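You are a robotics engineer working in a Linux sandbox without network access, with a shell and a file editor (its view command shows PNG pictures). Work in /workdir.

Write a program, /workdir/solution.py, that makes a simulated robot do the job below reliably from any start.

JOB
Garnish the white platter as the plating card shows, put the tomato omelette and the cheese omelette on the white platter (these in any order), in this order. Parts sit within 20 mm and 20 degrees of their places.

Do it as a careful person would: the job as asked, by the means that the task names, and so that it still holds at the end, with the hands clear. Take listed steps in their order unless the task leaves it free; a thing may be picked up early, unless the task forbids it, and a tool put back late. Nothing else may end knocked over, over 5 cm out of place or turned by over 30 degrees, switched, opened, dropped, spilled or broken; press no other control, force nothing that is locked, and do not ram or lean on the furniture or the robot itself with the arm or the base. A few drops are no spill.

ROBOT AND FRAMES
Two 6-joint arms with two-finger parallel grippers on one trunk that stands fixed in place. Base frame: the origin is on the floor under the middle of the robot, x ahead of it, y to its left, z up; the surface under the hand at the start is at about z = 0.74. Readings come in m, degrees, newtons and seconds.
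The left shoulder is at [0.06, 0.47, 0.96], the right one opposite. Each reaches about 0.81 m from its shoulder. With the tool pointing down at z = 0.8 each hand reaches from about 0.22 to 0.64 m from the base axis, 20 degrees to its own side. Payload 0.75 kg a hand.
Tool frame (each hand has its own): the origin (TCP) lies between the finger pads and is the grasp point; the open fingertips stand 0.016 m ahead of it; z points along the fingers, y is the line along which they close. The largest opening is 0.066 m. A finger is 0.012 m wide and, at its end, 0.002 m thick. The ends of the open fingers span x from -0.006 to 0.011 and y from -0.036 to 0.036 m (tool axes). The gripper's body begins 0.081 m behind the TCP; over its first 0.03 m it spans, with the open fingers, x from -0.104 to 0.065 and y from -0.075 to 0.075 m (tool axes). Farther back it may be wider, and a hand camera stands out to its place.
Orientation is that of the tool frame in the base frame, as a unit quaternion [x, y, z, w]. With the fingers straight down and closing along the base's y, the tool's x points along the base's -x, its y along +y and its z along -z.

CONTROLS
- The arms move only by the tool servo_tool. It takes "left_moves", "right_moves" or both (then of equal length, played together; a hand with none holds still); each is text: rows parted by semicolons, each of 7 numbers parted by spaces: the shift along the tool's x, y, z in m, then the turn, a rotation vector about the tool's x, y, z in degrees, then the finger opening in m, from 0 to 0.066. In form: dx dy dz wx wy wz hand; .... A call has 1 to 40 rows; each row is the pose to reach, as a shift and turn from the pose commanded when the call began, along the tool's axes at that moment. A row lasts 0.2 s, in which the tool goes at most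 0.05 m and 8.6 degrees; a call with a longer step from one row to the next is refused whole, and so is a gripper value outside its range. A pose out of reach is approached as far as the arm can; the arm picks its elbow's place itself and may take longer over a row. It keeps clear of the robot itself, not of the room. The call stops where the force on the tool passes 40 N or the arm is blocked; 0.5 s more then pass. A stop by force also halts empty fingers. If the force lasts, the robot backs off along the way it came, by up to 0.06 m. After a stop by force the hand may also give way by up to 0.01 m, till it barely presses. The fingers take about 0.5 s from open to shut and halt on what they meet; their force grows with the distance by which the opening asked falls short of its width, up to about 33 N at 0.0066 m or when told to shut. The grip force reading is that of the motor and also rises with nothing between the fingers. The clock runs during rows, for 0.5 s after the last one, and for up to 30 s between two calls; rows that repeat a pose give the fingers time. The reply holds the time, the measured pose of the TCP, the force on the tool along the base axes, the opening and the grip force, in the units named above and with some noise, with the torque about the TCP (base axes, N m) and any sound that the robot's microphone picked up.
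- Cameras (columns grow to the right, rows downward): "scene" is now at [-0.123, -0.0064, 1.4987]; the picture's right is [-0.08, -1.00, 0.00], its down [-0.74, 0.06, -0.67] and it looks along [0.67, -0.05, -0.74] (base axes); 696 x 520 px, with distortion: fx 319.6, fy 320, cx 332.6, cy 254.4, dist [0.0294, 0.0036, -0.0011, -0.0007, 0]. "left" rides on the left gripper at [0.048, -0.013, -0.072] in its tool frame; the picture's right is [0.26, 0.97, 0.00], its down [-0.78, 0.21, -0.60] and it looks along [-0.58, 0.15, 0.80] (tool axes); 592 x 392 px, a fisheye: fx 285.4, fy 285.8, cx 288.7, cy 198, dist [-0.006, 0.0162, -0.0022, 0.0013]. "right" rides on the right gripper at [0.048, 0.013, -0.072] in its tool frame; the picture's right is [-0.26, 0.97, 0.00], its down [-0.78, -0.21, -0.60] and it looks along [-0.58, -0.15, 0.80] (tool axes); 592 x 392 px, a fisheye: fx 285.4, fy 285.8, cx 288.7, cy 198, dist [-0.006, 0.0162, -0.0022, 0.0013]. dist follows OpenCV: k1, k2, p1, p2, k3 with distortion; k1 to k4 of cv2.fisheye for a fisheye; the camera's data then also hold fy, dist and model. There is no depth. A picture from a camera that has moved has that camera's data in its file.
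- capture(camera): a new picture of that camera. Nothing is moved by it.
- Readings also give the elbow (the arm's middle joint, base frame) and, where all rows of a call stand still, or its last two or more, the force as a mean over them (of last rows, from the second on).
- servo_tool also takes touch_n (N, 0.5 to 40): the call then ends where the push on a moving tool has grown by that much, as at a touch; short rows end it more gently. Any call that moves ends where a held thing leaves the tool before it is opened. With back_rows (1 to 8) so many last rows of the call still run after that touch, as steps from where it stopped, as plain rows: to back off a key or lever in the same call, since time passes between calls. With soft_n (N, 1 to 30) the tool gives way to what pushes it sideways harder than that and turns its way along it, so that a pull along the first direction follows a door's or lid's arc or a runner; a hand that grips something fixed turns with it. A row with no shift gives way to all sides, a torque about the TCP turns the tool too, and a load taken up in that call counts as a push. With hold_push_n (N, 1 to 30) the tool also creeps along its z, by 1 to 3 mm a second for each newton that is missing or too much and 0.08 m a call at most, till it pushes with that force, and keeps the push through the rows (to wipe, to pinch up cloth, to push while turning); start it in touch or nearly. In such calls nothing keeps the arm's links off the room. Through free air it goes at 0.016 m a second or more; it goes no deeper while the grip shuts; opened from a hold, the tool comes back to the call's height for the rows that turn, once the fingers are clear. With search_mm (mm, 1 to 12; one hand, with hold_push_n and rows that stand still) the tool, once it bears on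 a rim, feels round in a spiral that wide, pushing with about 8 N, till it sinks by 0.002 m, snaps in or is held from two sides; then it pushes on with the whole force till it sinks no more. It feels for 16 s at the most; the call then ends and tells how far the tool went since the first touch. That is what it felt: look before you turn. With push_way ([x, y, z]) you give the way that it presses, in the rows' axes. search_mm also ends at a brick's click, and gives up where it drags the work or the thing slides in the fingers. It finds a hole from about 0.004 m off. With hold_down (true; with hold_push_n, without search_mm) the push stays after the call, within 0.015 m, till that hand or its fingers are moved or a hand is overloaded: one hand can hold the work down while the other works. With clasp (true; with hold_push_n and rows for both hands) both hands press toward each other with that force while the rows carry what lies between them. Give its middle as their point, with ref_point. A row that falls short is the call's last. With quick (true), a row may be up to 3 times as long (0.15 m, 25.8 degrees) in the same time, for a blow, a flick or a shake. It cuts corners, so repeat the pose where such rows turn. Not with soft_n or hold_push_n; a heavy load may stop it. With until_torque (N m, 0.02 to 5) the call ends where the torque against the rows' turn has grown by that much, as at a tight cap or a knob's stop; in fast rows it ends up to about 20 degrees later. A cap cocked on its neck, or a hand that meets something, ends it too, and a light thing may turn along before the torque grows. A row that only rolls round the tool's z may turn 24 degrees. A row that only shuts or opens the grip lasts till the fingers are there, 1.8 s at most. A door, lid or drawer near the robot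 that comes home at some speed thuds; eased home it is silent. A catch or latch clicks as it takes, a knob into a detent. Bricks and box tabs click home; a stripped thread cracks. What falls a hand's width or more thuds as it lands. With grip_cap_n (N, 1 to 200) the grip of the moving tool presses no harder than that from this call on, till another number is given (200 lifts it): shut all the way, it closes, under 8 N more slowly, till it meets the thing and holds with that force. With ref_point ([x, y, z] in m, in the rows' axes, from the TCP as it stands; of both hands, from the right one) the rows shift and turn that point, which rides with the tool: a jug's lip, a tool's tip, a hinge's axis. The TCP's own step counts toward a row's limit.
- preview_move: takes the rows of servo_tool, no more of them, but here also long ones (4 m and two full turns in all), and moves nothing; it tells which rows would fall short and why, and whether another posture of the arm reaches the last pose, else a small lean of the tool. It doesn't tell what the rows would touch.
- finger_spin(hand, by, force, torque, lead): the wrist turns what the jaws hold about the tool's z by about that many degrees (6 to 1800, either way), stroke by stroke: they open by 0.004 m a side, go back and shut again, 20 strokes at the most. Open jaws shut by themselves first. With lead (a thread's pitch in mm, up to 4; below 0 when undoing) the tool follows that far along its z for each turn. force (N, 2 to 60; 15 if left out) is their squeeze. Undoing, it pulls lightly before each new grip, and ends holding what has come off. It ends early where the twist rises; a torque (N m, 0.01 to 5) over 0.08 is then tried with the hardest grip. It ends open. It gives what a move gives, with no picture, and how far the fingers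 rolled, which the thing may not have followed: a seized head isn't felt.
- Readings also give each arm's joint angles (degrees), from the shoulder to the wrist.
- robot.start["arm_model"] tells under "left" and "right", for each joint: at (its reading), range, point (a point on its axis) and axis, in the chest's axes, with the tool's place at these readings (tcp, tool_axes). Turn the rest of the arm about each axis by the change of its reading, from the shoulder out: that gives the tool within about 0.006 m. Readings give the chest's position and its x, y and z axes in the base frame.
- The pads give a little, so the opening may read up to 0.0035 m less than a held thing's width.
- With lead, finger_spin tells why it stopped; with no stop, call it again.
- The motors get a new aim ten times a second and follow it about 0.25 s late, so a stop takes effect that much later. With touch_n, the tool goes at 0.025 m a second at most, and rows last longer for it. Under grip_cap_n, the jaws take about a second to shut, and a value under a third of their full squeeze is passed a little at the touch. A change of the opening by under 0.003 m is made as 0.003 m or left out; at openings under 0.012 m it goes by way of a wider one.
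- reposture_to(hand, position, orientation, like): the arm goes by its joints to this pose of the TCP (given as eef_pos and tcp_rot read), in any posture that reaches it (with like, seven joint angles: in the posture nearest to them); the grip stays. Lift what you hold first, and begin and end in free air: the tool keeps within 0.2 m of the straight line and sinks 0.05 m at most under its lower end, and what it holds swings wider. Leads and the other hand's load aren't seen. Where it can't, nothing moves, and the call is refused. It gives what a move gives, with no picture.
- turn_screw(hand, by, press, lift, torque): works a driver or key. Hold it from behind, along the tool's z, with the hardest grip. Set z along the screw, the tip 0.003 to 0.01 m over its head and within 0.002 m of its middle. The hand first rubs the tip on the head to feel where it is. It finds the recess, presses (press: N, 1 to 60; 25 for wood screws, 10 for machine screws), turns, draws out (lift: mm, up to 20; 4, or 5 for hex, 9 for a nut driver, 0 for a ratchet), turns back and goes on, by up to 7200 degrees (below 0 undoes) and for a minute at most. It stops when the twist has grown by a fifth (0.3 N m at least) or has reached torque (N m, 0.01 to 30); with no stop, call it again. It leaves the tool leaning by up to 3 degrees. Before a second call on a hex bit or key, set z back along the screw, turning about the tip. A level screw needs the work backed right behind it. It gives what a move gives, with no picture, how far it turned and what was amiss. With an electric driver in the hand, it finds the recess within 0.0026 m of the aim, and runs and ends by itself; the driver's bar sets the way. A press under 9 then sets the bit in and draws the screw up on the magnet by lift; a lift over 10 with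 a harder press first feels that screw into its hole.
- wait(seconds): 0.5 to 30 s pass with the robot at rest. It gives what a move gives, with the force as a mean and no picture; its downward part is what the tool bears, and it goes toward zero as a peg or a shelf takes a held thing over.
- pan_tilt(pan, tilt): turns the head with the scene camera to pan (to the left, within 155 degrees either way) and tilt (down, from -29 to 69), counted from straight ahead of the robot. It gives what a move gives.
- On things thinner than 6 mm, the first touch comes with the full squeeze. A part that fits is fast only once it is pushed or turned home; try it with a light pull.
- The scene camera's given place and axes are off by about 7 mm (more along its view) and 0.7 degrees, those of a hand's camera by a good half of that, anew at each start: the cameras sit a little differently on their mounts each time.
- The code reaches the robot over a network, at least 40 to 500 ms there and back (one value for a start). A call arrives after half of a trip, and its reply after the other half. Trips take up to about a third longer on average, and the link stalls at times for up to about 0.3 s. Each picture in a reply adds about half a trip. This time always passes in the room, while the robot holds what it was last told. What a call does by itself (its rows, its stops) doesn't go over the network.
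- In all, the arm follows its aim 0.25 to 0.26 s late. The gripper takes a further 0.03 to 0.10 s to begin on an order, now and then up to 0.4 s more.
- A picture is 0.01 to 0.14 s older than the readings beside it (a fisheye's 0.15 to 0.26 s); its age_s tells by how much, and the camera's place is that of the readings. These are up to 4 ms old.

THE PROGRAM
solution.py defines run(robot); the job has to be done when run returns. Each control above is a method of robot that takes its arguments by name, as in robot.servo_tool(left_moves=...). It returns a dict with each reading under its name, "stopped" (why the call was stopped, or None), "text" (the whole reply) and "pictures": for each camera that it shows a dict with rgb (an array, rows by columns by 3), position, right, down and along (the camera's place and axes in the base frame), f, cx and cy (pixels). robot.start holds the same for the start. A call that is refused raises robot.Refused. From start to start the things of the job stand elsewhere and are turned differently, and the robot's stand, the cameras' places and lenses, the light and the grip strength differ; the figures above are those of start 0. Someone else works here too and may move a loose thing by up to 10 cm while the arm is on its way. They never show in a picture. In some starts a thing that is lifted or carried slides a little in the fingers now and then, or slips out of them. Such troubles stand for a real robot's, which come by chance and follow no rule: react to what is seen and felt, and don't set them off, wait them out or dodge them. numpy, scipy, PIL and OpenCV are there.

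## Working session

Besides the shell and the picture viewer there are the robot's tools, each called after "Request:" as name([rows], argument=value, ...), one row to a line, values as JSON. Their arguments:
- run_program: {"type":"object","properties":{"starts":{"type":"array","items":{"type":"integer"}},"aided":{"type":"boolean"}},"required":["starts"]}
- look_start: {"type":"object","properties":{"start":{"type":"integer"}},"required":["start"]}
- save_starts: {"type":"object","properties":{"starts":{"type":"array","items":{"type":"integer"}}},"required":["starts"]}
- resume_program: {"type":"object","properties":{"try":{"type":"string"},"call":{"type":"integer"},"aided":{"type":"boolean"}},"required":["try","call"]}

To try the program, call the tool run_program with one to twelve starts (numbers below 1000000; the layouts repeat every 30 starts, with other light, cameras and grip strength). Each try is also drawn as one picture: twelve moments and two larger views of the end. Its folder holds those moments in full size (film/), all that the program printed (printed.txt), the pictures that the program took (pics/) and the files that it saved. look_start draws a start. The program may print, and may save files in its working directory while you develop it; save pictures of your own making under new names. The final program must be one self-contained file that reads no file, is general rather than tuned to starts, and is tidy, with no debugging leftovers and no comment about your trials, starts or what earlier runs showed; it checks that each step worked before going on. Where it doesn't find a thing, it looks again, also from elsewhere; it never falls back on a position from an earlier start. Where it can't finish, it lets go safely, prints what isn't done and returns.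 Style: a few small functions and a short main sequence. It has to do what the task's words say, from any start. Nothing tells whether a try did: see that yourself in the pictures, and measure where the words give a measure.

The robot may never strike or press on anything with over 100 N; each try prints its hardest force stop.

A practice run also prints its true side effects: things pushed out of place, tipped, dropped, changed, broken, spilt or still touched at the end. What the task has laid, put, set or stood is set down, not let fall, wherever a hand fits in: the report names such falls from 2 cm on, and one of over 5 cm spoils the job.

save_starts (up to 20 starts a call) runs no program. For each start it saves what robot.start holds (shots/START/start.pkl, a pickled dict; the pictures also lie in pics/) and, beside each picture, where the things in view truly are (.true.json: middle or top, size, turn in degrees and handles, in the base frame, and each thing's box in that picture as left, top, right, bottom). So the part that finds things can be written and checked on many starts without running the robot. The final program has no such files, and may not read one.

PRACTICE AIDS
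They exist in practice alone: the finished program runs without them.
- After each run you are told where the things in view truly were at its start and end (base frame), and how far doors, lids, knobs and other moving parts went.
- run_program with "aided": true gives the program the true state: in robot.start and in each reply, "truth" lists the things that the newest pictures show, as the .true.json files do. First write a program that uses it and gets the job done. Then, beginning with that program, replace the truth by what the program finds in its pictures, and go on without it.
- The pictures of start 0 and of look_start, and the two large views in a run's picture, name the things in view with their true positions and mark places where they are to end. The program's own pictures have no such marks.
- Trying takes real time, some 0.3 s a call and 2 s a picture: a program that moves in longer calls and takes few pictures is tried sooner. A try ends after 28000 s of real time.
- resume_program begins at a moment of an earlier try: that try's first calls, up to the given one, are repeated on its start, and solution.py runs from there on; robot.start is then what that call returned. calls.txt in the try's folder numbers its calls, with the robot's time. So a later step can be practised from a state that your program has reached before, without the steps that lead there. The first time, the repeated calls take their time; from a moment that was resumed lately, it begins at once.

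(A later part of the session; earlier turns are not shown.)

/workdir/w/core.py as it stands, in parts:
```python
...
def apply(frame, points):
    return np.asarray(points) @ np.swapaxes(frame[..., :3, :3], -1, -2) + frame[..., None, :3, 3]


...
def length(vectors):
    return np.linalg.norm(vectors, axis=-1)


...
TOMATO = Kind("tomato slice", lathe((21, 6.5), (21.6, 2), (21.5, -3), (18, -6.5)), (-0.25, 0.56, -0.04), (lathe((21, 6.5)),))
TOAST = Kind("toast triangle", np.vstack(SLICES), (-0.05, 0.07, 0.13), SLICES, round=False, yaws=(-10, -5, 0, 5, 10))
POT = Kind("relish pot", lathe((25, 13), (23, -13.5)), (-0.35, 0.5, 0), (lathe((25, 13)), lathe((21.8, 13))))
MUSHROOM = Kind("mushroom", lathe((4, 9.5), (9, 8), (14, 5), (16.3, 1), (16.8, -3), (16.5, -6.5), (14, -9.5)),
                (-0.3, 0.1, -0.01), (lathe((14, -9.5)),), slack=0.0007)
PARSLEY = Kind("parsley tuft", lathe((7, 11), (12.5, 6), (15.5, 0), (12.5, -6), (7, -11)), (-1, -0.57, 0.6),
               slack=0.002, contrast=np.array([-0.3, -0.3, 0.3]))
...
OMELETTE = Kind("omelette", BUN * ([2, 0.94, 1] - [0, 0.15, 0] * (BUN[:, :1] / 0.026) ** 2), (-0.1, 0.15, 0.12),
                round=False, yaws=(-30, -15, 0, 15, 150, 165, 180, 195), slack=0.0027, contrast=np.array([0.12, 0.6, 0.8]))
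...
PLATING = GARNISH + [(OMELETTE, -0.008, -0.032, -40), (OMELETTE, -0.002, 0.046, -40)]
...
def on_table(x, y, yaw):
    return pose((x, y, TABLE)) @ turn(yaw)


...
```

View /workdir/w/cards.png

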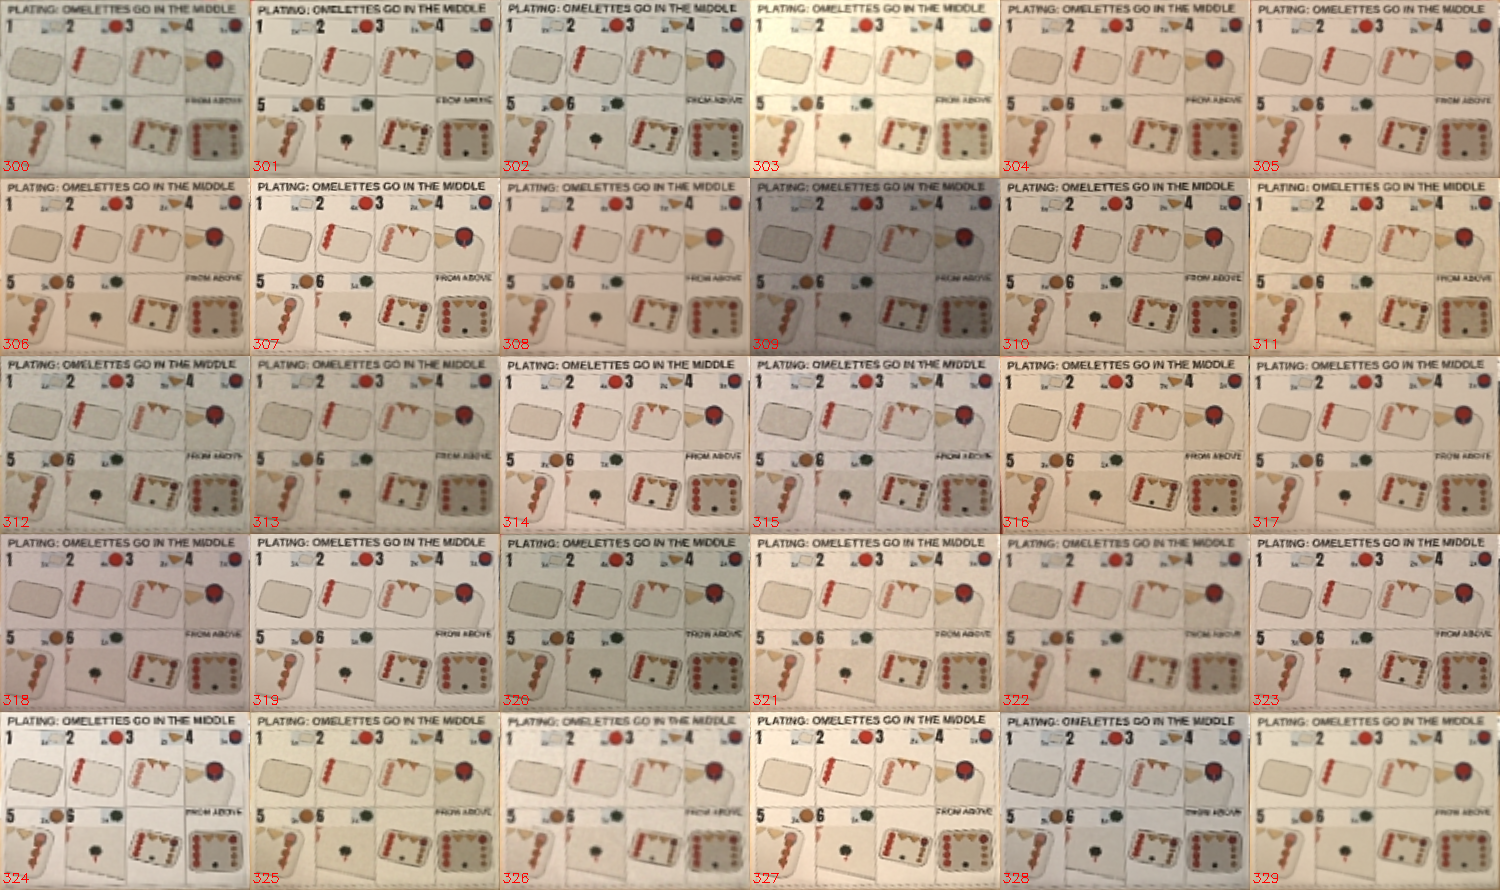

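Request:
run_program(starts=[1000,1007,1014,1021,1028,1035,1042,1049,1056,1063], aided=false)

```text
start 1000: the program ran to its end; ended at 870 s after 495 calls; force stops 0; side effects: none; picture: runs/034_start1000/film.png
truly, at the start (base frame, m): white platter middle [0.409, -0.048, 0.748], turned -95.0 degrees; tomato slice middle [0.425, -0.537, 0.746], turned -8.0 degrees; tomato slice middle [0.302, -0.361, 0.758], turned 51.0 degrees; tomato slice middle [0.332, -0.577, 0.746], turned 43.0 degrees; tomato slice middle [0.388, -0.309, 0.758], turned 92.0 degrees; grilled mushroom middle [0.398, -0.431, 0.762], turned -112.0 degrees; grilled mushroom middle [0.329, -0.447, 0.762], turned 21.0 degrees; grilled mushroom middle [0.304, -0.278, 0.762], turned -80.0 degrees; toast triangle middle [0.648, -0.465, 0.747], turned 120.0 degrees; toast triangle middle [0.59, -0.304, 0.759], turned -5.0 degrees; blue relish pot middle [0.541, -0.493, 0.761], turned -7.0 degrees; parsley tuft middle [0.492, -0.384, 0.763], turned 39.0 degrees; tomato omelette middle [0.455, 0.296, 0.787]; white platter top [0.409, -0.048, 0.746], turned -95.0 degrees; cheese omelette middle [0.455, 0.193, 0.788]; green garnish board middle [0.455, -0.375, 0.746], turned -90.0 degrees
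truly, at the end (base frame, m): white platter middle [0.409, -0.049, 0.748], turned -95.0 degrees; tomato slice middle [0.393, 0.068, 0.752], turned -22.0 degrees; tomato slice middle [0.446, 0.065, 0.752], turned 117.0 degrees; tomato slice middle [0.346, 0.072, 0.752], turned 138.0 degrees; tomato slice middle [0.493, 0.058, 0.752], turned 164.0 degrees; grilled mushroom middle [0.369, -0.162, 0.756], turned -110.0 degrees; grilled mushroom middle [0.322, -0.156, 0.756], turned 17.0 degrees; grilled mushroom middle [0.416, -0.165, 0.756], turned -84.0 degrees; toast triangle middle [0.484, -0.097, 0.753], turned 85.0 degrees; toast triangle middle [0.49, -0.015, 0.753], turned 83.0 degrees; blue relish pot middle [0.469, -0.166, 0.759], turned -65.0 degrees; parsley tuft middle [0.324, -0.042, 0.757], turned 17.0 degrees; tomato omelette middle [0.413, -0.003, 0.757]; white platter top [0.409, -0.049, 0.746], turned -95.0 degrees; cheese omelette middle [0.399, -0.082, 0.757]; stoneware mixing bowl middle [0.42, 0.65, 0.945], turned 90.0 degrees
truly, parts that move: omelette iron lid turns from 0 (shut) to 104 (open) degrees: 104 at the start, 104 to 104 on the way, 104 at the end
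The platter is ready.

start 1007: the program ran to its end; ended at 848 s after 501 calls; force stops 0; side effects: none; picture: runs/034_start1007/film.png
truly, at the start (base frame, m): white platter middle [0.396, -0.068, 0.748], turned -89.0 degrees; tomato slice middle [0.279, -0.402, 0.753], turned -172.0 degrees; tomato slice middle [0.353, -0.376, 0.758], turned -88.0 degrees; tomato slice middle [0.355, -0.492, 0.754], turned 22.0 degrees; tomato slice middle [0.403, -0.307, 0.758], turned -70.0 degrees; grilled mushroom middle [0.543, -0.444, 0.762], turned 144.0 degrees; grilled mushroom middle [0.588, -0.229, 0.75], turned -173.0 degrees; grilled mushroom middle [0.283, -0.532, 0.75], turned 126.0 degrees; toast triangle middle [0.475, -0.33, 0.759], turned -82.0 degrees; toast triangle middle [0.646, -0.481, 0.747], turned -140.0 degrees; blue relish pot middle [0.514, -0.527, 0.753], turned -63.0 degrees; parsley tuft middle [0.626, -0.383, 0.757], turned 76.0 degrees; tomato omelette middle [0.455, 0.296, 0.787]; white platter top [0.396, -0.068, 0.746], turned -89.0 degrees; cheese omelette middle [0.455, 0.193, 0.788]; green garnish board middle [0.455, -0.375, 0.746], turned -90.0 degrees
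truly, at the end (base frame, m): white platter middle [0.396, -0.068, 0.748], turned -89.0 degrees; tomato slice middle [0.369, 0.046, 0.752], turned -149.0 degrees; tomato slice middle [0.421, 0.047, 0.752], turned -129.0 degrees; tomato slice middle [0.322, 0.044, 0.752], turned 7.0 degrees; tomato slice middle [0.471, 0.046, 0.752], turned -12.0 degrees; grilled mushroom middle [0.366, -0.184, 0.756], turned 143.0 degrees; grilled mushroom middle [0.413, -0.186, 0.756], turned -175.0 degrees; grilled mushroom middle [0.32, -0.185, 0.756], turned 132.0 degrees; toast triangle middle [0.476, -0.027, 0.753], turned 90.0 degrees; toast triangle middle [0.478, -0.108, 0.753], turned 91.0 degrees; blue relish pot middle [0.47, -0.178, 0.759], turned -50.0 degrees; parsley tuft middle [0.308, -0.066, 0.757], turned -138.0 degrees; tomato omelette middle [0.393, -0.022, 0.757]; white platter top [0.396, -0.068, 0.746], turned -89.0 degrees; cheese omelette middle [0.386, -0.098, 0.757]; stoneware mixing bowl middle [0.42, 0.65, 0.945], turned 90.0 degrees
truly, parts that move: omelette iron lid turns from 0 (shut) to 104 (open) degrees: 104 at the start, 104 to 104 on the way, 104 at the end
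The platter is ready.

start 1014: the program ran to its end; ended at 941 s after 592 calls; force stops 0; side effects: none; picture: runs/034_start1014/film.png
truly, at the start (base frame, m): white platter middle [0.502, -0.06, 0.748], turned -86.0 degrees; tomato slice middle [0.527, -0.303, 0.758], turned 65.0 degrees; tomato slice middle [0.473, -0.445, 0.758], turned 129.0 degrees; tomato slice middle [0.401, -0.445, 0.758], turned 13.0 degrees; tomato slice middle [0.619, -0.297, 0.758], turned 38.0 degrees; grilled mushroom middle [0.426, -0.241, 0.753], turned -1.0 degrees; grilled mushroom middle [0.421, -0.531, 0.75], turned 160.0 degrees; grilled mushroom middle [0.409, -0.333, 0.762], turned 55.0 degrees; toast triangle middle [0.497, -0.53, 0.747], turned 111.0 degrees; toast triangle middle [0.623, -0.376, 0.759], turned 171.0 degrees; blue relish pot middle [0.658, -0.51, 0.753], turned 96.0 degrees; parsley tuft middle [0.741, -0.457, 0.751], turned -166.0 degrees; tomato omelette middle [0.555, 0.297, 0.787]; white platter top [0.502, -0.06, 0.746], turned -86.0 degrees; cheese omelette middle [0.555, 0.193, 0.788]; green garnish board middle [0.555, -0.375, 0.746], turned -90.0 degrees
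truly, at the end (base frame, m): white platter middle [0.502, -0.06, 0.748], turned -86.0 degrees; tomato slice middle [0.52, 0.058, 0.752], turned 34.0 degrees; tomato slice middle [0.472, 0.055, 0.752], turned 125.0 degrees; tomato slice middle [0.423, 0.051, 0.752], turned -6.0 degrees; tomato slice middle [0.572, 0.063, 0.752], turned 34.0 degrees; grilled mushroom middle [0.523, -0.175, 0.756], turned 29.0 degrees; grilled mushroom middle [0.43, -0.181, 0.756], turned 155.0 degrees; grilled mushroom middle [0.478, -0.177, 0.756], turned 58.0 degrees; toast triangle middle [0.585, -0.091, 0.753], turned 92.0 degrees; toast triangle middle [0.578, -0.011, 0.753], turned 104.0 degrees; blue relish pot middle [0.58, -0.166, 0.759], turned 97.0 degrees; parsley tuft middle [0.419, -0.06, 0.757], turned -152.0 degrees; tomato omelette middle [0.498, -0.015, 0.757]; white platter top [0.502, -0.06, 0.746], turned -86.0 degrees; cheese omelette middle [0.498, -0.093, 0.758]; stoneware mixing bowl middle [0.52, 0.65, 0.945], turned 90.0 degrees
truly, parts that move: omelette iron lid turns from 0 (shut) to 104 (open) degrees: 104 at the start, 104 to 104 on the way, 104 at the end
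The platter is ready.

start 1021: the program ran to its end; ended at 909 s after 489 calls; force stops 0; side effects: none; picture: runs/034_start1021/film.png
truly, at the start (base frame, m): white platter middle [0.407, -0.017, 0.748], turned -94.0 degrees; tomato slice middle [0.33, -0.305, 0.758], turned -90.0 degrees; tomato slice middle [0.62, -0.516, 0.746], turned -179.0 degrees; tomato slice middle [0.29, -0.409, 0.756], turned 26.0 degrees; tomato slice middle [0.777, -0.362, 0.746], turned -126.0 degrees; grilled mushroom middle [0.304, -0.503, 0.75], turned -84.0 degrees; grilled mushroom middle [0.399, -0.238, 0.75], turned -33.0 degrees; grilled mushroom middle [0.362, -0.499, 0.75], turned -87.0 degrees; toast triangle middle [0.514, -0.533, 0.747], turned 137.0 degrees; toast triangle middle [0.582, -0.288, 0.759], turned -110.0 degrees; blue relish pot middle [0.471, -0.308, 0.765], turned -163.0 degrees; parsley tuft middle [0.4, -0.316, 0.763], turned 71.0 degrees; tomato omelette middle [0.455, 0.296, 0.787]; white platter top [0.407, -0.017, 0.746], turned -94.0 degrees; cheese omelette middle [0.455, 0.193, 0.788]; green garnish board middle [0.455, -0.375, 0.746], turned -90.0 degrees
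truly, at the end (base frame, m): white platter middle [0.407, -0.017, 0.748], turned -94.0 degrees; tomato slice middle [0.492, 0.09, 0.752], turned -7.0 degrees; tomato slice middle [0.34, 0.101, 0.752], turned 158.0 degrees; tomato slice middle [0.441, 0.094, 0.752], turned -90.0 degrees; tomato slice middle [0.389, 0.096, 0.752], turned -125.0 degrees; grilled mushroom middle [0.32, -0.127, 0.756], turned -118.0 degrees; grilled mushroom middle [0.414, -0.136, 0.756], turned -83.0 degrees; grilled mushroom middle [0.365, -0.132, 0.756], turned -152.0 degrees; toast triangle middle [0.483, -0.064, 0.753], turned 85.0 degrees; toast triangle middle [0.489, 0.015, 0.753], turned 85.0 degrees; blue relish pot middle [0.47, -0.135, 0.759], turned -166.0 degrees; parsley tuft middle [0.322, -0.012, 0.757], turned 53.0 degrees; tomato omelette middle [0.407, 0.028, 0.757]; white platter top [0.407, -0.017, 0.746], turned -94.0 degrees; cheese omelette middle [0.394, -0.049, 0.757]; stoneware mixing bowl middle [0.42, 0.65, 0.945], turned 90.0 degrees
truly, parts that move: omelette iron lid turns from 0 (shut) to 104 (open) degrees: 104 at the start, 104 to 104 on the way, 104 at the end
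The platter is ready.

start 1028: the program ran to its end; ended at 928 s after 495 calls; force stops 0; side effects: none; picture: runs/034_start1028/film.png
truly, at the start (base frame, m): white platter middle [0.42, -0.051, 0.748], turned 90.0 degrees; tomato slice middle [0.315, -0.318, 0.758], turned -2.0 degrees; tomato slice middle [0.283, -0.418, 0.754], turned 132.0 degrees; tomato slice middle [0.359, -0.534, 0.746], turned 31.0 degrees; tomato slice middle [0.391, -0.344, 0.758], turned -5.0 degrees; grilled mushroom middle [0.538, -0.296, 0.762], turned -19.0 degrees; grilled mushroom middle [0.589, -0.52, 0.75], turned 102.0 degrees; grilled mushroom middle [0.387, -0.283, 0.762], turned 77.0 degrees; toast triangle middle [0.509, -0.364, 0.759], turned -155.0 degrees; toast triangle middle [0.657, -0.39, 0.747], turned -165.0 degrees; blue relish pot middle [0.489, -0.544, 0.753], turned -6.0 degrees; parsley tuft middle [0.657, -0.46, 0.751], turned 115.0 degrees; tomato omelette middle [0.455, 0.297, 0.787]; white platter top [0.42, -0.051, 0.746], turned 90.0 degrees; cheese omelette middle [0.455, 0.193, 0.788]; omelette iron lid middle [0.559, 0.245, 0.876], turned to 104.0 degrees (shut 0.0, open 104.0)
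truly, at the end (base frame, m): white platter middle [0.42, -0.051, 0.748], turned 90.0 degrees; tomato slice middle [0.445, 0.062, 0.752], turned 65.0 degrees; tomato slice middle [0.397, 0.064, 0.752], turned 12.0 degrees; tomato slice middle [0.343, 0.06, 0.752], turned 5.0 degrees; tomato slice middle [0.496, 0.062, 0.752], turned -42.0 degrees; grilled mushroom middle [0.388, -0.167, 0.756], turned -16.0 degrees; grilled mushroom middle [0.341, -0.169, 0.756], turned 83.0 degrees; grilled mushroom middle [0.437, -0.168, 0.756], turned 77.0 degrees; toast triangle middle [0.499, -0.012, 0.753], turned 89.0 degrees; toast triangle middle [0.498, -0.092, 0.753], turned 88.0 degrees; blue relish pot middle [0.493, -0.163, 0.759], turned -4.0 degrees; parsley tuft middle [0.335, -0.053, 0.757], turned 122.0 degrees; tomato omelette middle [0.418, -0.006, 0.757]; white platter top [0.42, -0.051, 0.746], turned -90.0 degrees; cheese omelette middle [0.41, -0.082, 0.758]; stoneware mixing bowl middle [0.42, 0.65, 0.945], turned 90.0 degrees
truly, parts that move: omelette iron lid turns from 0 (shut) to 104 (open) degrees: 104 at the start, 104 to 104 on the way, 104 at the end
The platter is ready.

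start 1035: the program ran to its end; ended at 1127 s after 584 calls; force stops 0; side effects: none; picture: runs/034_start1035/film.png
truly, at the start (base frame, m): white platter middle [0.41, -0.051, 0.748], turned -93.0 degrees; tomato slice middle [0.345, -0.336, 0.758], turned 119.0 degrees; tomato slice middle [0.273, -0.364, 0.746], turned -175.0 degrees; tomato slice middle [0.309, -0.476, 0.758], turned 0.0 degrees; tomato slice middle [0.424, -0.28, 0.758], turned 103.0 degrees; grilled mushroom middle [0.39, -0.497, 0.75], turned -103.0 degrees; grilled mushroom middle [0.571, -0.507, 0.75], turned 169.0 degrees; grilled mushroom middle [0.442, -0.52, 0.75], turned 83.0 degrees; toast triangle middle [0.682, -0.366, 0.747], turned -76.0 degrees; toast triangle middle [0.504, -0.338, 0.759], turned -160.0 degrees; blue relish pot middle [0.603, -0.383, 0.765], turned 134.0 degrees; parsley tuft middle [0.631, -0.482, 0.751], turned 74.0 degrees; tomato omelette middle [0.455, 0.296, 0.787]; white platter top [0.41, -0.051, 0.746], turned -93.0 degrees; cheese omelette middle [0.455, 0.193, 0.788]; green garnish board middle [0.455, -0.375, 0.746], turned -90.0 degrees
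truly, at the end (base frame, m): white platter middle [0.41, -0.051, 0.748], turned -93.0 degrees; tomato slice middle [0.443, 0.062, 0.752], turned -172.0 degrees; tomato slice middle [0.394, 0.065, 0.752], turned -147.0 degrees; tomato slice middle [0.344, 0.067, 0.752], turned -26.0 degrees; tomato slice middle [0.49, 0.055, 0.752], turned 168.0 degrees; grilled mushroom middle [0.416, -0.17, 0.756], turned -153.0 degrees; grilled mushroom middle [0.325, -0.163, 0.756], turned 134.0 degrees; grilled mushroom middle [0.374, -0.164, 0.756], turned 91.0 degrees; toast triangle middle [0.487, -0.096, 0.753], turned 86.0 degrees; toast triangle middle [0.493, -0.016, 0.753], turned 86.0 degrees; blue relish pot middle [0.472, -0.168, 0.759], turned 141.0 degrees; parsley tuft middle [0.326, -0.048, 0.757], turned 103.0 degrees; tomato omelette middle [0.412, -0.008, 0.757]; white platter top [0.41, -0.051, 0.746], turned -93.0 degrees; cheese omelette middle [0.399, -0.085, 0.757]; stoneware mixing bowl middle [0.42, 0.65, 0.945], turned 90.0 degrees
truly, parts that move: omelette iron lid turns from 0 (shut) to 104 (open) degrees: 104 at the start, 104 to 104 on the way, 104 at the end
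The platter is ready.

start 1042: the program ran to its end; ended at 1035 s after 547 calls; force stops 0; side effects: none; picture: runs/034_start1042/film.png
truly, at the start (base frame, m): white platter middle [0.415, -0.053, 0.748], turned -89.0 degrees; tomato slice middle [0.686, -0.46, 0.746], turned -18.0 degrees; tomato slice middle [0.293, -0.537, 0.746], turned 135.0 degrees; tomato slice middle [0.547, -0.419, 0.758], turned -161.0 degrees; tomato slice middle [0.297, -0.348, 0.758], turned 74.0 degrees; grilled mushroom middle [0.593, -0.181, 0.755], turned 73.0 degrees; grilled mushroom middle [0.591, -0.53, 0.75], turned -122.0 degrees; grilled mushroom middle [0.53, -0.525, 0.75], turned -28.0 degrees; toast triangle middle [0.467, -0.374, 0.759], turned -91.0 degrees; toast triangle middle [0.423, -0.506, 0.747], turned -126.0 degrees; blue relish pot middle [0.665, -0.366, 0.753], turned -155.0 degrees; parsley tuft middle [0.351, -0.42, 0.763], turned -160.0 degrees; tomato omelette middle [0.455, 0.296, 0.787]; white platter top [0.415, -0.053, 0.746], turned -89.0 degrees; cheese omelette middle [0.455, 0.193, 0.788]; green garnish board middle [0.442, -0.357, 0.746], turned -84.0 degrees
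truly, at the end (base frame, m): white platter middle [0.415, -0.054, 0.748], turned -89.0 degrees; tomato slice middle [0.387, 0.059, 0.752], turned -15.0 degrees; tomato slice middle [0.339, 0.058, 0.752], turned 118.0 degrees; tomato slice middle [0.44, 0.061, 0.752], turned -156.0 degrees; tomato slice middle [0.489, 0.062, 0.752], turned 20.0 degrees; grilled mushroom middle [0.43, -0.172, 0.756], turned 139.0 degrees; grilled mushroom middle [0.337, -0.173, 0.756], turned -114.0 degrees; grilled mushroom middle [0.384, -0.171, 0.756], turned 0.0 degrees; toast triangle middle [0.493, -0.012, 0.753], turned 90.0 degrees; toast triangle middle [0.496, -0.092, 0.753], turned 90.0 degrees; blue relish pot middle [0.489, -0.164, 0.759], turned -147.0 degrees; parsley tuft middle [0.331, -0.055, 0.757], turned -173.0 degrees; tomato omelette middle [0.413, -0.009, 0.757]; white platter top [0.415, -0.054, 0.746], turned -89.0 degrees; cheese omelette middle [0.407, -0.087, 0.758]; stoneware mixing bowl middle [0.42, 0.65, 0.945], turned 90.0 degrees
truly, parts that move: omelette iron lid turns from 0 (shut) to 104 (open) degrees: 104 at the start, 104 to 104 on the way, 104 at the end
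The platter is ready.

start 1049: the program ran to its end; ended at 1032 s after 598 calls; force stops 0; side effects: none; picture: runs/034_start1049/film.png
truly, at the start (base frame, m): white platter middle [0.457, -0.055, 0.748], turned -94.0 degrees; tomato slice middle [0.332, -0.414, 0.753], turned 4.0 degrees; tomato slice middle [0.422, -0.373, 0.758], turned 133.0 degrees; tomato slice middle [0.386, -0.484, 0.756], turned -68.0 degrees; tomato slice middle [0.614, -0.543, 0.746], turned 104.0 degrees; grilled mushroom middle [0.64, -0.146, 0.762], turned -91.0 degrees; grilled mushroom middle [0.537, -0.238, 0.752], turned 171.0 degrees; grilled mushroom middle [0.531, -0.497, 0.75], turned -163.0 degrees; toast triangle middle [0.549, -0.328, 0.759], turned -169.0 degrees; toast triangle middle [0.701, -0.416, 0.747], turned 86.0 degrees; blue relish pot middle [0.578, -0.43, 0.765], turned 176.0 degrees; parsley tuft middle [0.648, -0.299, 0.763], turned -70.0 degrees; tomato omelette middle [0.505, 0.297, 0.787]; white platter top [0.457, -0.055, 0.746], turned -94.0 degrees; cheese omelette middle [0.505, 0.193, 0.788]; omelette iron lid middle [0.609, 0.245, 0.876], turned to 104.0 degrees (shut 0.0, open 104.0)
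truly, at the end (base frame, m): white platter middle [0.459, -0.055, 0.748], turned -93.0 degrees; tomato slice middle [0.491, 0.056, 0.752], turned -88.0 degrees; tomato slice middle [0.541, 0.054, 0.752], turned -138.0 degrees; tomato slice middle [0.439, 0.061, 0.752], turned 4.0 degrees; tomato slice middle [0.389, 0.062, 0.752], turned 114.0 degrees; grilled mushroom middle [0.418, -0.171, 0.756], turned -153.0 degrees; grilled mushroom middle [0.463, -0.175, 0.756], turned 104.0 degrees; grilled mushroom middle [0.369, -0.169, 0.756], turned 134.0 degrees; toast triangle middle [0.541, -0.02, 0.753], turned 87.0 degrees; toast triangle middle [0.536, -0.105, 0.753], turned 74.0 degrees; blue relish pot middle [0.521, -0.173, 0.759], turned 172.0 degrees; parsley tuft middle [0.371, -0.05, 0.757], turned -129.0 degrees; tomato omelette middle [0.458, -0.009, 0.757]; white platter top [0.459, -0.055, 0.746], turned -93.0 degrees; cheese omelette middle [0.445, -0.087, 0.757]; stoneware mixing bowl middle [0.47, 0.65, 0.945], turned 90.0 degrees
truly, parts that move: omelette iron lid turns from 0 (shut) to 104 (open) degrees: 104 at the start, 104 to 104 on the way, 104 at the end
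The platter is ready.

start 1056: the program ran to its end; ended at 871 s after 530 calls; force stops 0; side effects: none; picture: runs/034_start1056/film.png
truly, at the start (base frame, m): white platter middle [0.407, -0.052, 0.748], turned -86.0 degrees; tomato slice middle [0.284, -0.282, 0.754], turned 174.0 degrees; tomato slice middle [0.289, -0.453, 0.756], turned 80.0 degrees; tomato slice middle [0.585, -0.526, 0.746], turned 119.0 degrees; tomato slice middle [0.448, -0.552, 0.746], turned 85.0 degrees; grilled mushroom middle [0.659, -0.454, 0.75], turned 156.0 degrees; grilled mushroom middle [0.592, -0.385, 0.762], turned -177.0 degrees; grilled mushroom middle [0.386, -0.383, 0.762], turned 75.0 degrees; toast triangle middle [0.355, -0.514, 0.747], turned 1.0 degrees; toast triangle middle [0.525, -0.319, 0.759], turned 18.0 degrees; blue relish pot middle [0.482, -0.434, 0.765], turned 92.0 degrees; parsley tuft middle [0.313, -0.36, 0.763], turned -103.0 degrees; tomato omelette middle [0.455, 0.296, 0.787]; white platter top [0.407, -0.052, 0.746], turned -86.0 degrees; cheese omelette middle [0.455, 0.193, 0.788]; omelette iron lid middle [0.559, 0.245, 0.876], turned to 104.0 degrees (shut 0.0, open 104.0)
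truly, at the end (base frame, m): white platter middle [0.406, -0.053, 0.748], turned -85.0 degrees; tomato slice middle [0.475, 0.07, 0.752], turned 69.0 degrees; tomato slice middle [0.423, 0.063, 0.752], turned 35.0 degrees; tomato slice middle [0.323, 0.054, 0.752], turned 109.0 degrees; tomato slice middle [0.374, 0.059, 0.752], turned 89.0 degrees; grilled mushroom middle [0.338, -0.175, 0.756], turned 151.0 degrees; grilled mushroom middle [0.386, -0.17, 0.756], turned -173.0 degrees; grilled mushroom middle [0.434, -0.166, 0.756], turned 93.0 degrees; toast triangle middle [0.489, -0.086, 0.753], turned 94.0 degrees; toast triangle middle [0.483, -0.006, 0.753], turned 93.0 degrees; blue relish pot middle [0.488, -0.158, 0.759], turned 94.0 degrees; parsley tuft middle [0.321, -0.062, 0.757], turned -112.0 degrees; tomato omelette middle [0.403, -0.011, 0.757]; white platter top [0.406, -0.053, 0.746], turned -85.0 degrees; cheese omelette middle [0.403, -0.087, 0.757]; stoneware mixing bowl middle [0.42, 0.65, 0.945], turned 90.0 degrees
truly, parts that move: omelette iron lid turns from 0 (shut) to 104 (open) degrees: 104 at the start, 104 to 104 on the way, 104 at the end
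The platter is ready.

start 1063: the program ran to its end; ended at 1008 s after 552 calls; force stops 0; side effects: none; picture: runs/034_start1063/film.png
truly, at the start (base frame, m): white platter middle [0.417, -0.057, 0.748], turned -88.0 degrees; tomato slice middle [0.345, -0.287, 0.758], turned -120.0 degrees; tomato slice middle [0.472, -0.551, 0.746], turned -65.0 degrees; tomato slice middle [0.336, -0.484, 0.756], turned 31.0 degrees; tomato slice middle [0.285, -0.365, 0.754], turned -84.0 degrees; grilled mushroom middle [0.569, -0.515, 0.75], turned -73.0 degrees; grilled mushroom middle [0.671, -0.418, 0.75], turned 154.0 degrees; grilled mushroom middle [0.582, -0.383, 0.762], turned 131.0 degrees; toast triangle middle [0.428, -0.337, 0.759], turned 157.0 degrees; toast triangle middle [0.586, -0.298, 0.759], turned -2.0 degrees; blue relish pot middle [0.487, -0.455, 0.765], turned -11.0 degrees; parsley tuft middle [0.413, -0.261, 0.757], turned -116.0 degrees; tomato omelette middle [0.455, 0.296, 0.787]; white platter top [0.417, -0.057, 0.746], turned -88.0 degrees; cheese omelette middle [0.455, 0.193, 0.788]; green garnish board middle [0.455, -0.375, 0.746], turned -90.0 degrees
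truly, at the end (base frame, m): white platter middle [0.417, -0.057, 0.748], turned -88.0 degrees; tomato slice middle [0.488, 0.059, 0.752], turned -42.0 degrees; tomato slice middle [0.388, 0.056, 0.752], turned -60.0 degrees; tomato slice middle [0.438, 0.058, 0.752], turned 157.0 degrees; tomato slice middle [0.337, 0.05, 0.752], turned -133.0 degrees; grilled mushroom middle [0.341, -0.175, 0.756], turned -132.0 degrees; grilled mushroom middle [0.389, -0.174, 0.756], turned 153.0 degrees; grilled mushroom middle [0.436, -0.174, 0.756], turned 132.0 degrees; toast triangle middle [0.497, -0.096, 0.753], turned 91.0 degrees; toast triangle middle [0.494, -0.013, 0.753], turned 90.0 degrees; blue relish pot middle [0.492, -0.165, 0.759], turned 1.0 degrees; parsley tuft middle [0.331, -0.058, 0.757], turned 147.0 degrees; tomato omelette middle [0.415, -0.013, 0.757]; white platter top [0.417, -0.057, 0.746], turned -88.0 degrees; cheese omelette middle [0.411, -0.09, 0.757]; stoneware mixing bowl middle [0.42, 0.65, 0.945], turned 90.0 degrees
truly, parts that move: omelette iron lid turns from 0 (shut) to 104 (open) degrees: 104 at the start, 104 to 104 on the way, 104 at the end
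The platter is ready.
```

```bash
cd /workdir/w && ls ../runs/034_start1000 ../runs/034_start1000/film; head -c 600 ../runs/034_start1000/calls.txt; echo; tail -n 3 ../runs/034_start1000/calls.txt | cut -c1-250; ls ../runs/034_start1000/pics | tail -40 | tr '\n' ' '; ls ../runs | grep -v _start
```

```text
../runs/034_start1000:
calls.txt
film
film.png
pics
printed.txt
solution.py

../runs/034_start1000/film:
00_0s.png
01_33s.png
02_57s.png
03_119s.png
04_170s.png
05_217s.png
06_302s.png
07_379s.png
08_522s.png
09_717s.png
10_796s.png
11_870s.png
1 3.6 s servo_tool
2 5.8 s servo_tool
3 7.1 s pan_tilt
4 7.2 s capture
5 10.5 s servo_tool
6 10.7 s capture
7 13.6 s servo_tool
8 13.7 s capture
9 16.3 s servo_tool
10 16.4 s capture
11 19.4 s servo_tool
12 19.5 s capture
13 21.9 s servo_tool
14 22.0 s capture
15 26.0 s servo_tool
16 26.1 s capture
17 29.9 s servo_tool
18 32.9 s servo_tool
19 33.0 s capture
20 35.8 s servo_tool
21 35.9 s capture
22 38.1 s servo_tool
23 38.2 s capture
24 40.4 s servo_tool
25 40.5 s capture
26 42.5 s servo_tool
27 42.6 s capture
28 44.4 s servo_tool
29 44.5 s capture
30 47.9 s servo_tool
31 48.0 s capture
32 51.
493 849.7 s servo_tool
494 849.8 s capture
495 869.7 s servo_tool
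501_left.json 501_left.png 503_left.json 503_left.png 507_scene.json 507_scene.png 509_left.json 509_left.png 511_left.json 511_left.png 513_left.json 513_left.png 515_left.json 515_left.png 517_left.json 517_left.png 519_left.json 519_left.png 522_right.json 522_right.png 524_right.json 524_right.png 526_right.json 526_right.png 528_right.json 528_right.png 530_right.json 530_right.png 532_right.json 532_right.png 534_right.json 534_right.png 537_right.json 537_right.png 539_right.json 539_right.png 541_right.json 541_right.png 543_right.json 543_right.png 
```

```bash
cd /workdir/w && cat > t12.py <<'E'
# true end positions (mm) as reported for batch 034: platter x,y,yaw | tomatoes | mushrooms | toasts (x,y,yaw) | pot | parsley | omelettes
from core import *
D={1000:((409,-49,-95),[(393,68),(446,65),(346,72),(493,58)],[(369,-162),(322,-156),(416,-165)],[(484,-97,85),(490,-15,83)],[(469,-166)],[(324,-42)],[(413,-3),(399,-82)]),
1007:((396,-68,-89),[(369,46),(421,47),(322,44),(471,46)],[(366,-184),(413,-186),(320,-185)],[(476,-27,90),(478,-108,91)],[(470,-178)],[(308,-66)],[(393,-22),(386,-98)]),
1014:((502,-60,-86),[(520,58),(472,55),(423,51),(572,63)],[(523,-175),(430,-181),(478,-177)],[(585,-91,92),(578,-11,104)],[(580,-166)],[(419,-60)],[(498,-15),(498,-93)]),
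1021:((407,-17,-94),[(492,90),(340,101),(441,94),(389,96)],[(320,-127),(414,-136),(365,-132)],[(483,-64,85),(489,15,85)],[(470,-135)],[(322,-12)],[(407,28),(394,-49)]),
1028:((420,-51,-90),[(445,62),(397,64),(343,60),(496,62)],[(388,-167),(341,-169),(437,-168)],[(499,-12,89),(498,-92,88)],[(493,-163)],[(335,-53)],[(418,-6),(410,-82)]),
1035:((410,-51,-93),[(443,62),(394,65),(344,67),(490,55)],[(416,-170),(325,-163),(374,-164)],[(487,-96,86),(493,-16,86)],[(472,-168)],[(326,-48)],[(412,-8),(399,-85)]),
1042:((415,-54,-89),[(387,59),(339,58),(440,61),(489,62)],[(430,-172),(337,-173),(384,-171)],[(493,-12,90),(496,-92,90)],[(489,-164)],[(331,-55)],[(413,-9),(407,-87)]),
1049:((459,-55,-93),[(491,56),(541,54),(439,61),(389,62)],[(418,-171),(463,-175),(369,-169)],[(541,-20,87),(536,-105,74)],[(521,-173)],[(371,-50)],[(458,-9),(445,-87)]),
1056:((406,-53,-85),[(475,70),(423,63),(323,54),(374,59)],[(338,-175),(386,-170),(434,-166)],[(489,-86,94),(483,-6,93)],[(488,-158)],[(321,-62)],[(403,-11),(403,-87)]),
1063:((417,-57,-88),[(488,59),(388,56),(438,58),(337,50)],[(341,-175),(389,-174),(436,-174)],[(497,-96,91),(494,-13,90)],[(492,-165)],[(331,-58)],[(415,-13),(411,-90)])}
for s,(pl,*g) in D.items():
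    F=on_table(pl[0]/1e3,pl[1]/1e3,pl[2]+90); K=dict(zip((TOMATO,MUSHROOM,TOAST,POT,PARSLEY,OMELETTE),g))
    e=[min(length(np.array(p[:2])/1e3-apply(F,[[x,y,0]])[0,:2]) for p in K[k])*1000 for k,x,y,_ in PLATING]
    print(s,'garnish worst %.1f mm'%max(e[:-2]),'omelettes',np.round(e[-2:]),'toast turn',[t[2]-pl[2]-180 for t in K[TOAST]])
E
python t12.py; cat > t13.py <<'E'
import cv2,glob,sys,numpy as np
ims=[]
for d in sys.argv[1:]:
    ps=sorted(glob.glob(d+'/pics/*.png'),key=lambda p:int(p.split('/')[-1].split('_')[0]))
    print(d,'surveys',sum('scene' in p for p in ps)-1,'pics',len(ps))
    im=cv2.imread(ps[-10])[0:330,96:496]; im=im.copy(); cv2.putText(im,d.split('start')[1],(4,20),0,.7,(255,0,0),2); ims.append(im)
while len(ims)%4: ims.append(0*ims[0])
cv2.imwrite('ends.png',np.vstack([np.hstack(ims[i:i+4]) for i in range(0,len(ims),4)]))
E
python t13.py ../runs/034_*; grep -hv "servo_tool$\|capture$\|pan_tilt$" ../runs/034_*/calls.txt | head; grep -c wait ../runs/034_*/calls.txt
```

```text
1000 garnish worst 4.3 mm omelettes [2. 2.] toast turn [0, -2]
1007 garnish worst 4.3 mm omelettes [3. 0.] toast turn [-1, 0]
1014 garnish worst 6.4 mm omelettes [2. 1.] toast turn [-2, 10]
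1021 garnish worst 2.5 mm omelettes [3. 2.] toast turn [-1, -1]
1028 garnish worst 2.8 mm omelettes [2. 1.] toast turn [-1, -2]
1035 garnish worst 3.6 mm omelettes [3. 3.] toast turn [-1, -1]
1042 garnish worst 2.8 mm omelettes [1. 1.] toast turn [-1, -1]
1049 garnish worst 6.0 mm omelettes [4. 1.] toast turn [0, -13]
1056 garnish worst 5.7 mm omelettes [3. 5.] toast turn [-1, -2]
1063 garnish worst 3.5 mm omelettes [1. 2.] toast turn [-1, -2]
../runs/034_start1000 surveys 3 pics 129
../runs/034_start1007 surveys 3 pics 129
../runs/034_start1014 surveys 3 pics 136
../runs/034_start1021 surveys 3 pics 129
../runs/034_start1028 surveys 3 pics 129
../runs/034_start1035 surveys 4 pics 153
../runs/034_start1042 surveys 4 pics 149
../runs/034_start1049 surveys 4 pics 159
../runs/034_start1056 surveys 3 pics 132
../runs/034_start1063 surveys 4 pics 150
80 157.3 s wait
../runs/034_start1000/calls.txt:0
../runs/034_start1007/calls.txt:0
../runs/034_start1014/calls.txt:0
../runs/034_start1021/calls.txt:0
../runs/034_start1028/calls.txt:0
../runs/034_start1035/calls.txt:0
../runs/034_start1042/calls.txt:0
../runs/034_start1049/calls.txt:0
../runs/034_start1056/calls.txt:0
../runs/034_start1063/calls.txt:1
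```

View /workdir/w/ends.png

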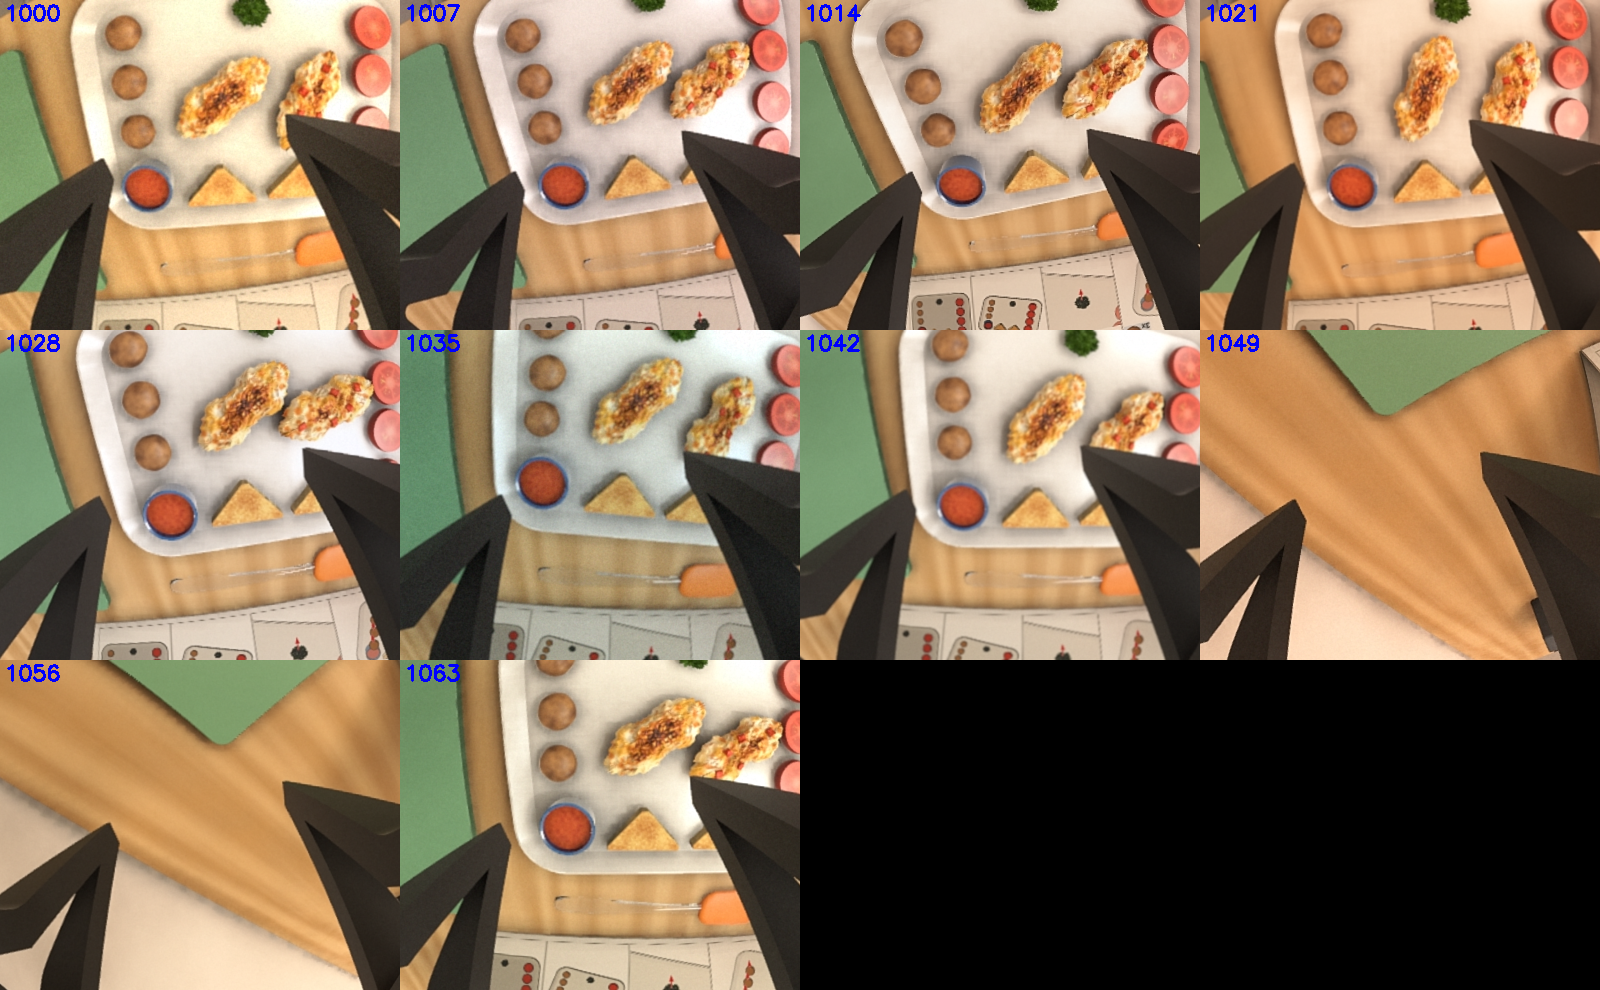

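```bash
cd /workdir/w && for s in 1000 1014 1035 1042 1049 1056 1063; do echo -n "$s: "; ls ../runs/034_start$s/pics | grep png | sort -n | sed 's/.png//; s/_left/l/; s/_right/r/; s/_scene/SCENE/' | tr '\n' ' ' | sed -E 's/SCENE( [0-9]+[lr]){17}/SURVEY/g'; echo; echo; done
```

```text
1000: 000l 000r 000SCENE 005SURVEY 051r 053r 059r 083r 085r 088r 090r 095r 114r 116r 119r 121r 124r 146r 148r 150r 153r 159r 178r 181r 183r 185r 192r 217r 219r 221r 224r 230r 249r 251r 253r 255r 258r 274r 276r 278r 280r 282r 285r 301r 303r 306r 308r 310r 312r 315r 331r 333r 335r 337r 339r 342r 345r 361r 363r 365r 367r 369r 372r 392r 394r 396r 399SURVEY 439l 441l 447l 472r 474r 477l 479l 484l 501l 503l 507SURVEY 

1014: 000l 000r 000SCENE 005SURVEY 050r 052r 059r 087r 090r 092r 095r 099r 124r 126r 128r 131r 134r 153r 156r 158r 160r 164r 187r 189r 191r 194r 197r 220r 222r 228l 242l 244l 248r 250r 254r 270r 272r 275r 277r 283r 303r 305r 307r 310r 312r 315r 335r 337r 339r 346r 369r 371r 373r 375r 377r 379r 385r 405r 407r 409r 412r 414r 416r 420r 438r 440r 442r 444r 446r 452r 472r 474r 476r 479SURVEY 519l 521l 527l 560r 562r 565l 567l 573l 600l 602l 605SURVEY 

1035: 000l 000r 000SCENE 005SURVEY 052r 054r 058r 077r 079r 082r 084r 090r 112r 114r 116r 119r 123r 142r 145r 147r 149r 153r 171r 173r 175r 178r 181r 201r 203r 205r 208r 214r 237r 239r 242r 265r 267r 270r 272r 274r 296r 298r 301r 303r 305r 308r 326r 328r 330r 333r 335r 337r 340SURVEY 379r 381r 383r 385r 405r 407r 409r 411r 413r 415r 420r 440r 442r 444r 447r 449r 451r 471r 473r 475r 478SURVEY 517l 519l 526l 552l 555l 557l 559l 562l 595l 597l 600SURVEY 

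1042: 000l 000r 000SCENE 005SURVEY 052r 054r 060r 078r 081r 083r 086r 089SURVEY 132r 134r 139r 155r 157r 160r 162r 168r 187r 189r 192r 194r 197r 217r 219r 221r 223r 230r 244r 246r 248r 251r 256r 271r 273r 275r 277r 283r 298r 300r 302r 304r 306r 313r 332r 334r 336r 338r 340r 342r 349r 366r 369r 371r 373r 375r 377r 383r 400r 402r 404r 406r 408r 412r 431r 433r 436r 439SURVEY 479l 481l 487l 514l 516l 518l 520l 525l 555l 557l 560SURVEY 

1049: 000l 000r 000SCENE 005SURVEY 051r 053r 057r 079r 082r 084r 087r 090r 111r 113r 115r 118r 125r 146r 149r 151r 153r 160r 184r 187r 189r 191r 194r 212r 214r 217r 219r 225r 247r 249r 251r 254r 257SURVEY 297r 299r 304r 322r 324r 326r 328r 330r 334r 356r 358r 360r 363r 381r 383r 385r 387r 389r 392r 395r 412r 415r 417r 419r 421r 423r 429r 447r 449r 451r 453r 455r 461r 480r 482r 484r 487SURVEY 525r 527r 529r 533l 535l 540l 564r 566r 569l 571l 576l 602l 604l 607SURVEY 645r 647r 649r 

1056: 000l 000r 000SCENE 005SURVEY 050r 052r 059r 086r 089r 091r 094r 097r 118r 121r 123r 125r 132r 156r 158r 160r 162r 166r 189r 191r 194r 196r 202r 224r 226r 229r 231r 235r 258r 260r 262r 264r 271r 292r 294r 296r 298r 301r 307r 325r 327r 329r 331r 333r 335r 339r 351r 353r 355r 358r 360r 362r 368r 383r 385r 387r 389r 391r 395r 413r 415r 417r 421SURVEY 461l 463l 468l 495r 497r 500l 502l 508l 530l 532l 536SURVEY 574r 576r 578r 

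1063: 000l 000r 000SCENE 005SURVEY 051r 053r 057r 078r 080r 083r 085r 091r 102SURVEY 145r 147r 150r 170r 173r 175r 177r 180r 201r 204r 206r 208r 212r 232r 234r 236r 239r 243r 265r 268r 270r 272r 275r 293r 295r 298r 300r 303r 324r 326r 328r 330r 332r 336r 348r 350r 352r 355r 357r 359r 365r 379r 381r 383r 385r 387r 389r 392r 409r 411r 413r 415r 417r 422r 441r 443r 445r 448SURVEY 488l 490l 494l 523r 525r 528l 530l 534l 560l 562l 565SURVEY 
```

```bash
cd /workdir/w && cat > t14.py <<'E'
import cv2,glob,numpy as np
def L(s,n):
    im=cv2.resize(cv2.imread(glob.glob('../runs/034_start%d/pics/%03d_*.png'%(s,n))[0]),(400,265),interpolation=cv2.INTER_AREA); cv2.putText(im,'%d #%d'%(s,n),(4,20),0,.6,(255,0,0),2); return im
def after(s,n,k):
    ns=sorted(int(p.split('/')[-1][:3]) for p in glob.glob('../runs/034_start%d/pics/*.png'%s)); return ns[ns.index(n)+k]
rows=[[L(1049,after(1049,607,8)),L(1049,649),L(1056,after(1056,536,8)),L(1056,578)],
[L(1035,333),L(1035,337),L(1035,379),L(1035,383)],
[L(1042,83),L(1042,86),L(1042,132),L(1042,134)],
[L(1049,251),L(1049,254),L(1049,297),L(1049,299)],
[L(1063,85),L(1063,91),L(1063,145),L(1063,147)]]
cv2.imwrite('ev.png',np.vstack([np.hstack(r) for r in rows]))
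E
python t14.py; sed -n 70,90p ../runs/034_start1063/calls.txt | tr '\n' ';'
```

```text
70 142.3 s servo_tool;71 143.6 s servo_tool;72 144.9 s servo_tool;73 146.2 s servo_tool;74 146.4 s capture;75 148.2 s servo_tool;76 149.5 s servo_tool;77 150.8 s servo_tool;78 153.3 s servo_tool;79 155.1 s servo_tool;80 157.3 s wait;81 161.6 s servo_tool;82 162.8 s pan_tilt;83 163.1 s capture;84 167.1 s servo_tool;85 167.3 s capture;86 170.4 s servo_tool;87 170.6 s capture;88 173.4 s servo_tool;89 173.6 s capture;90 176.7 s servo_tool;
```

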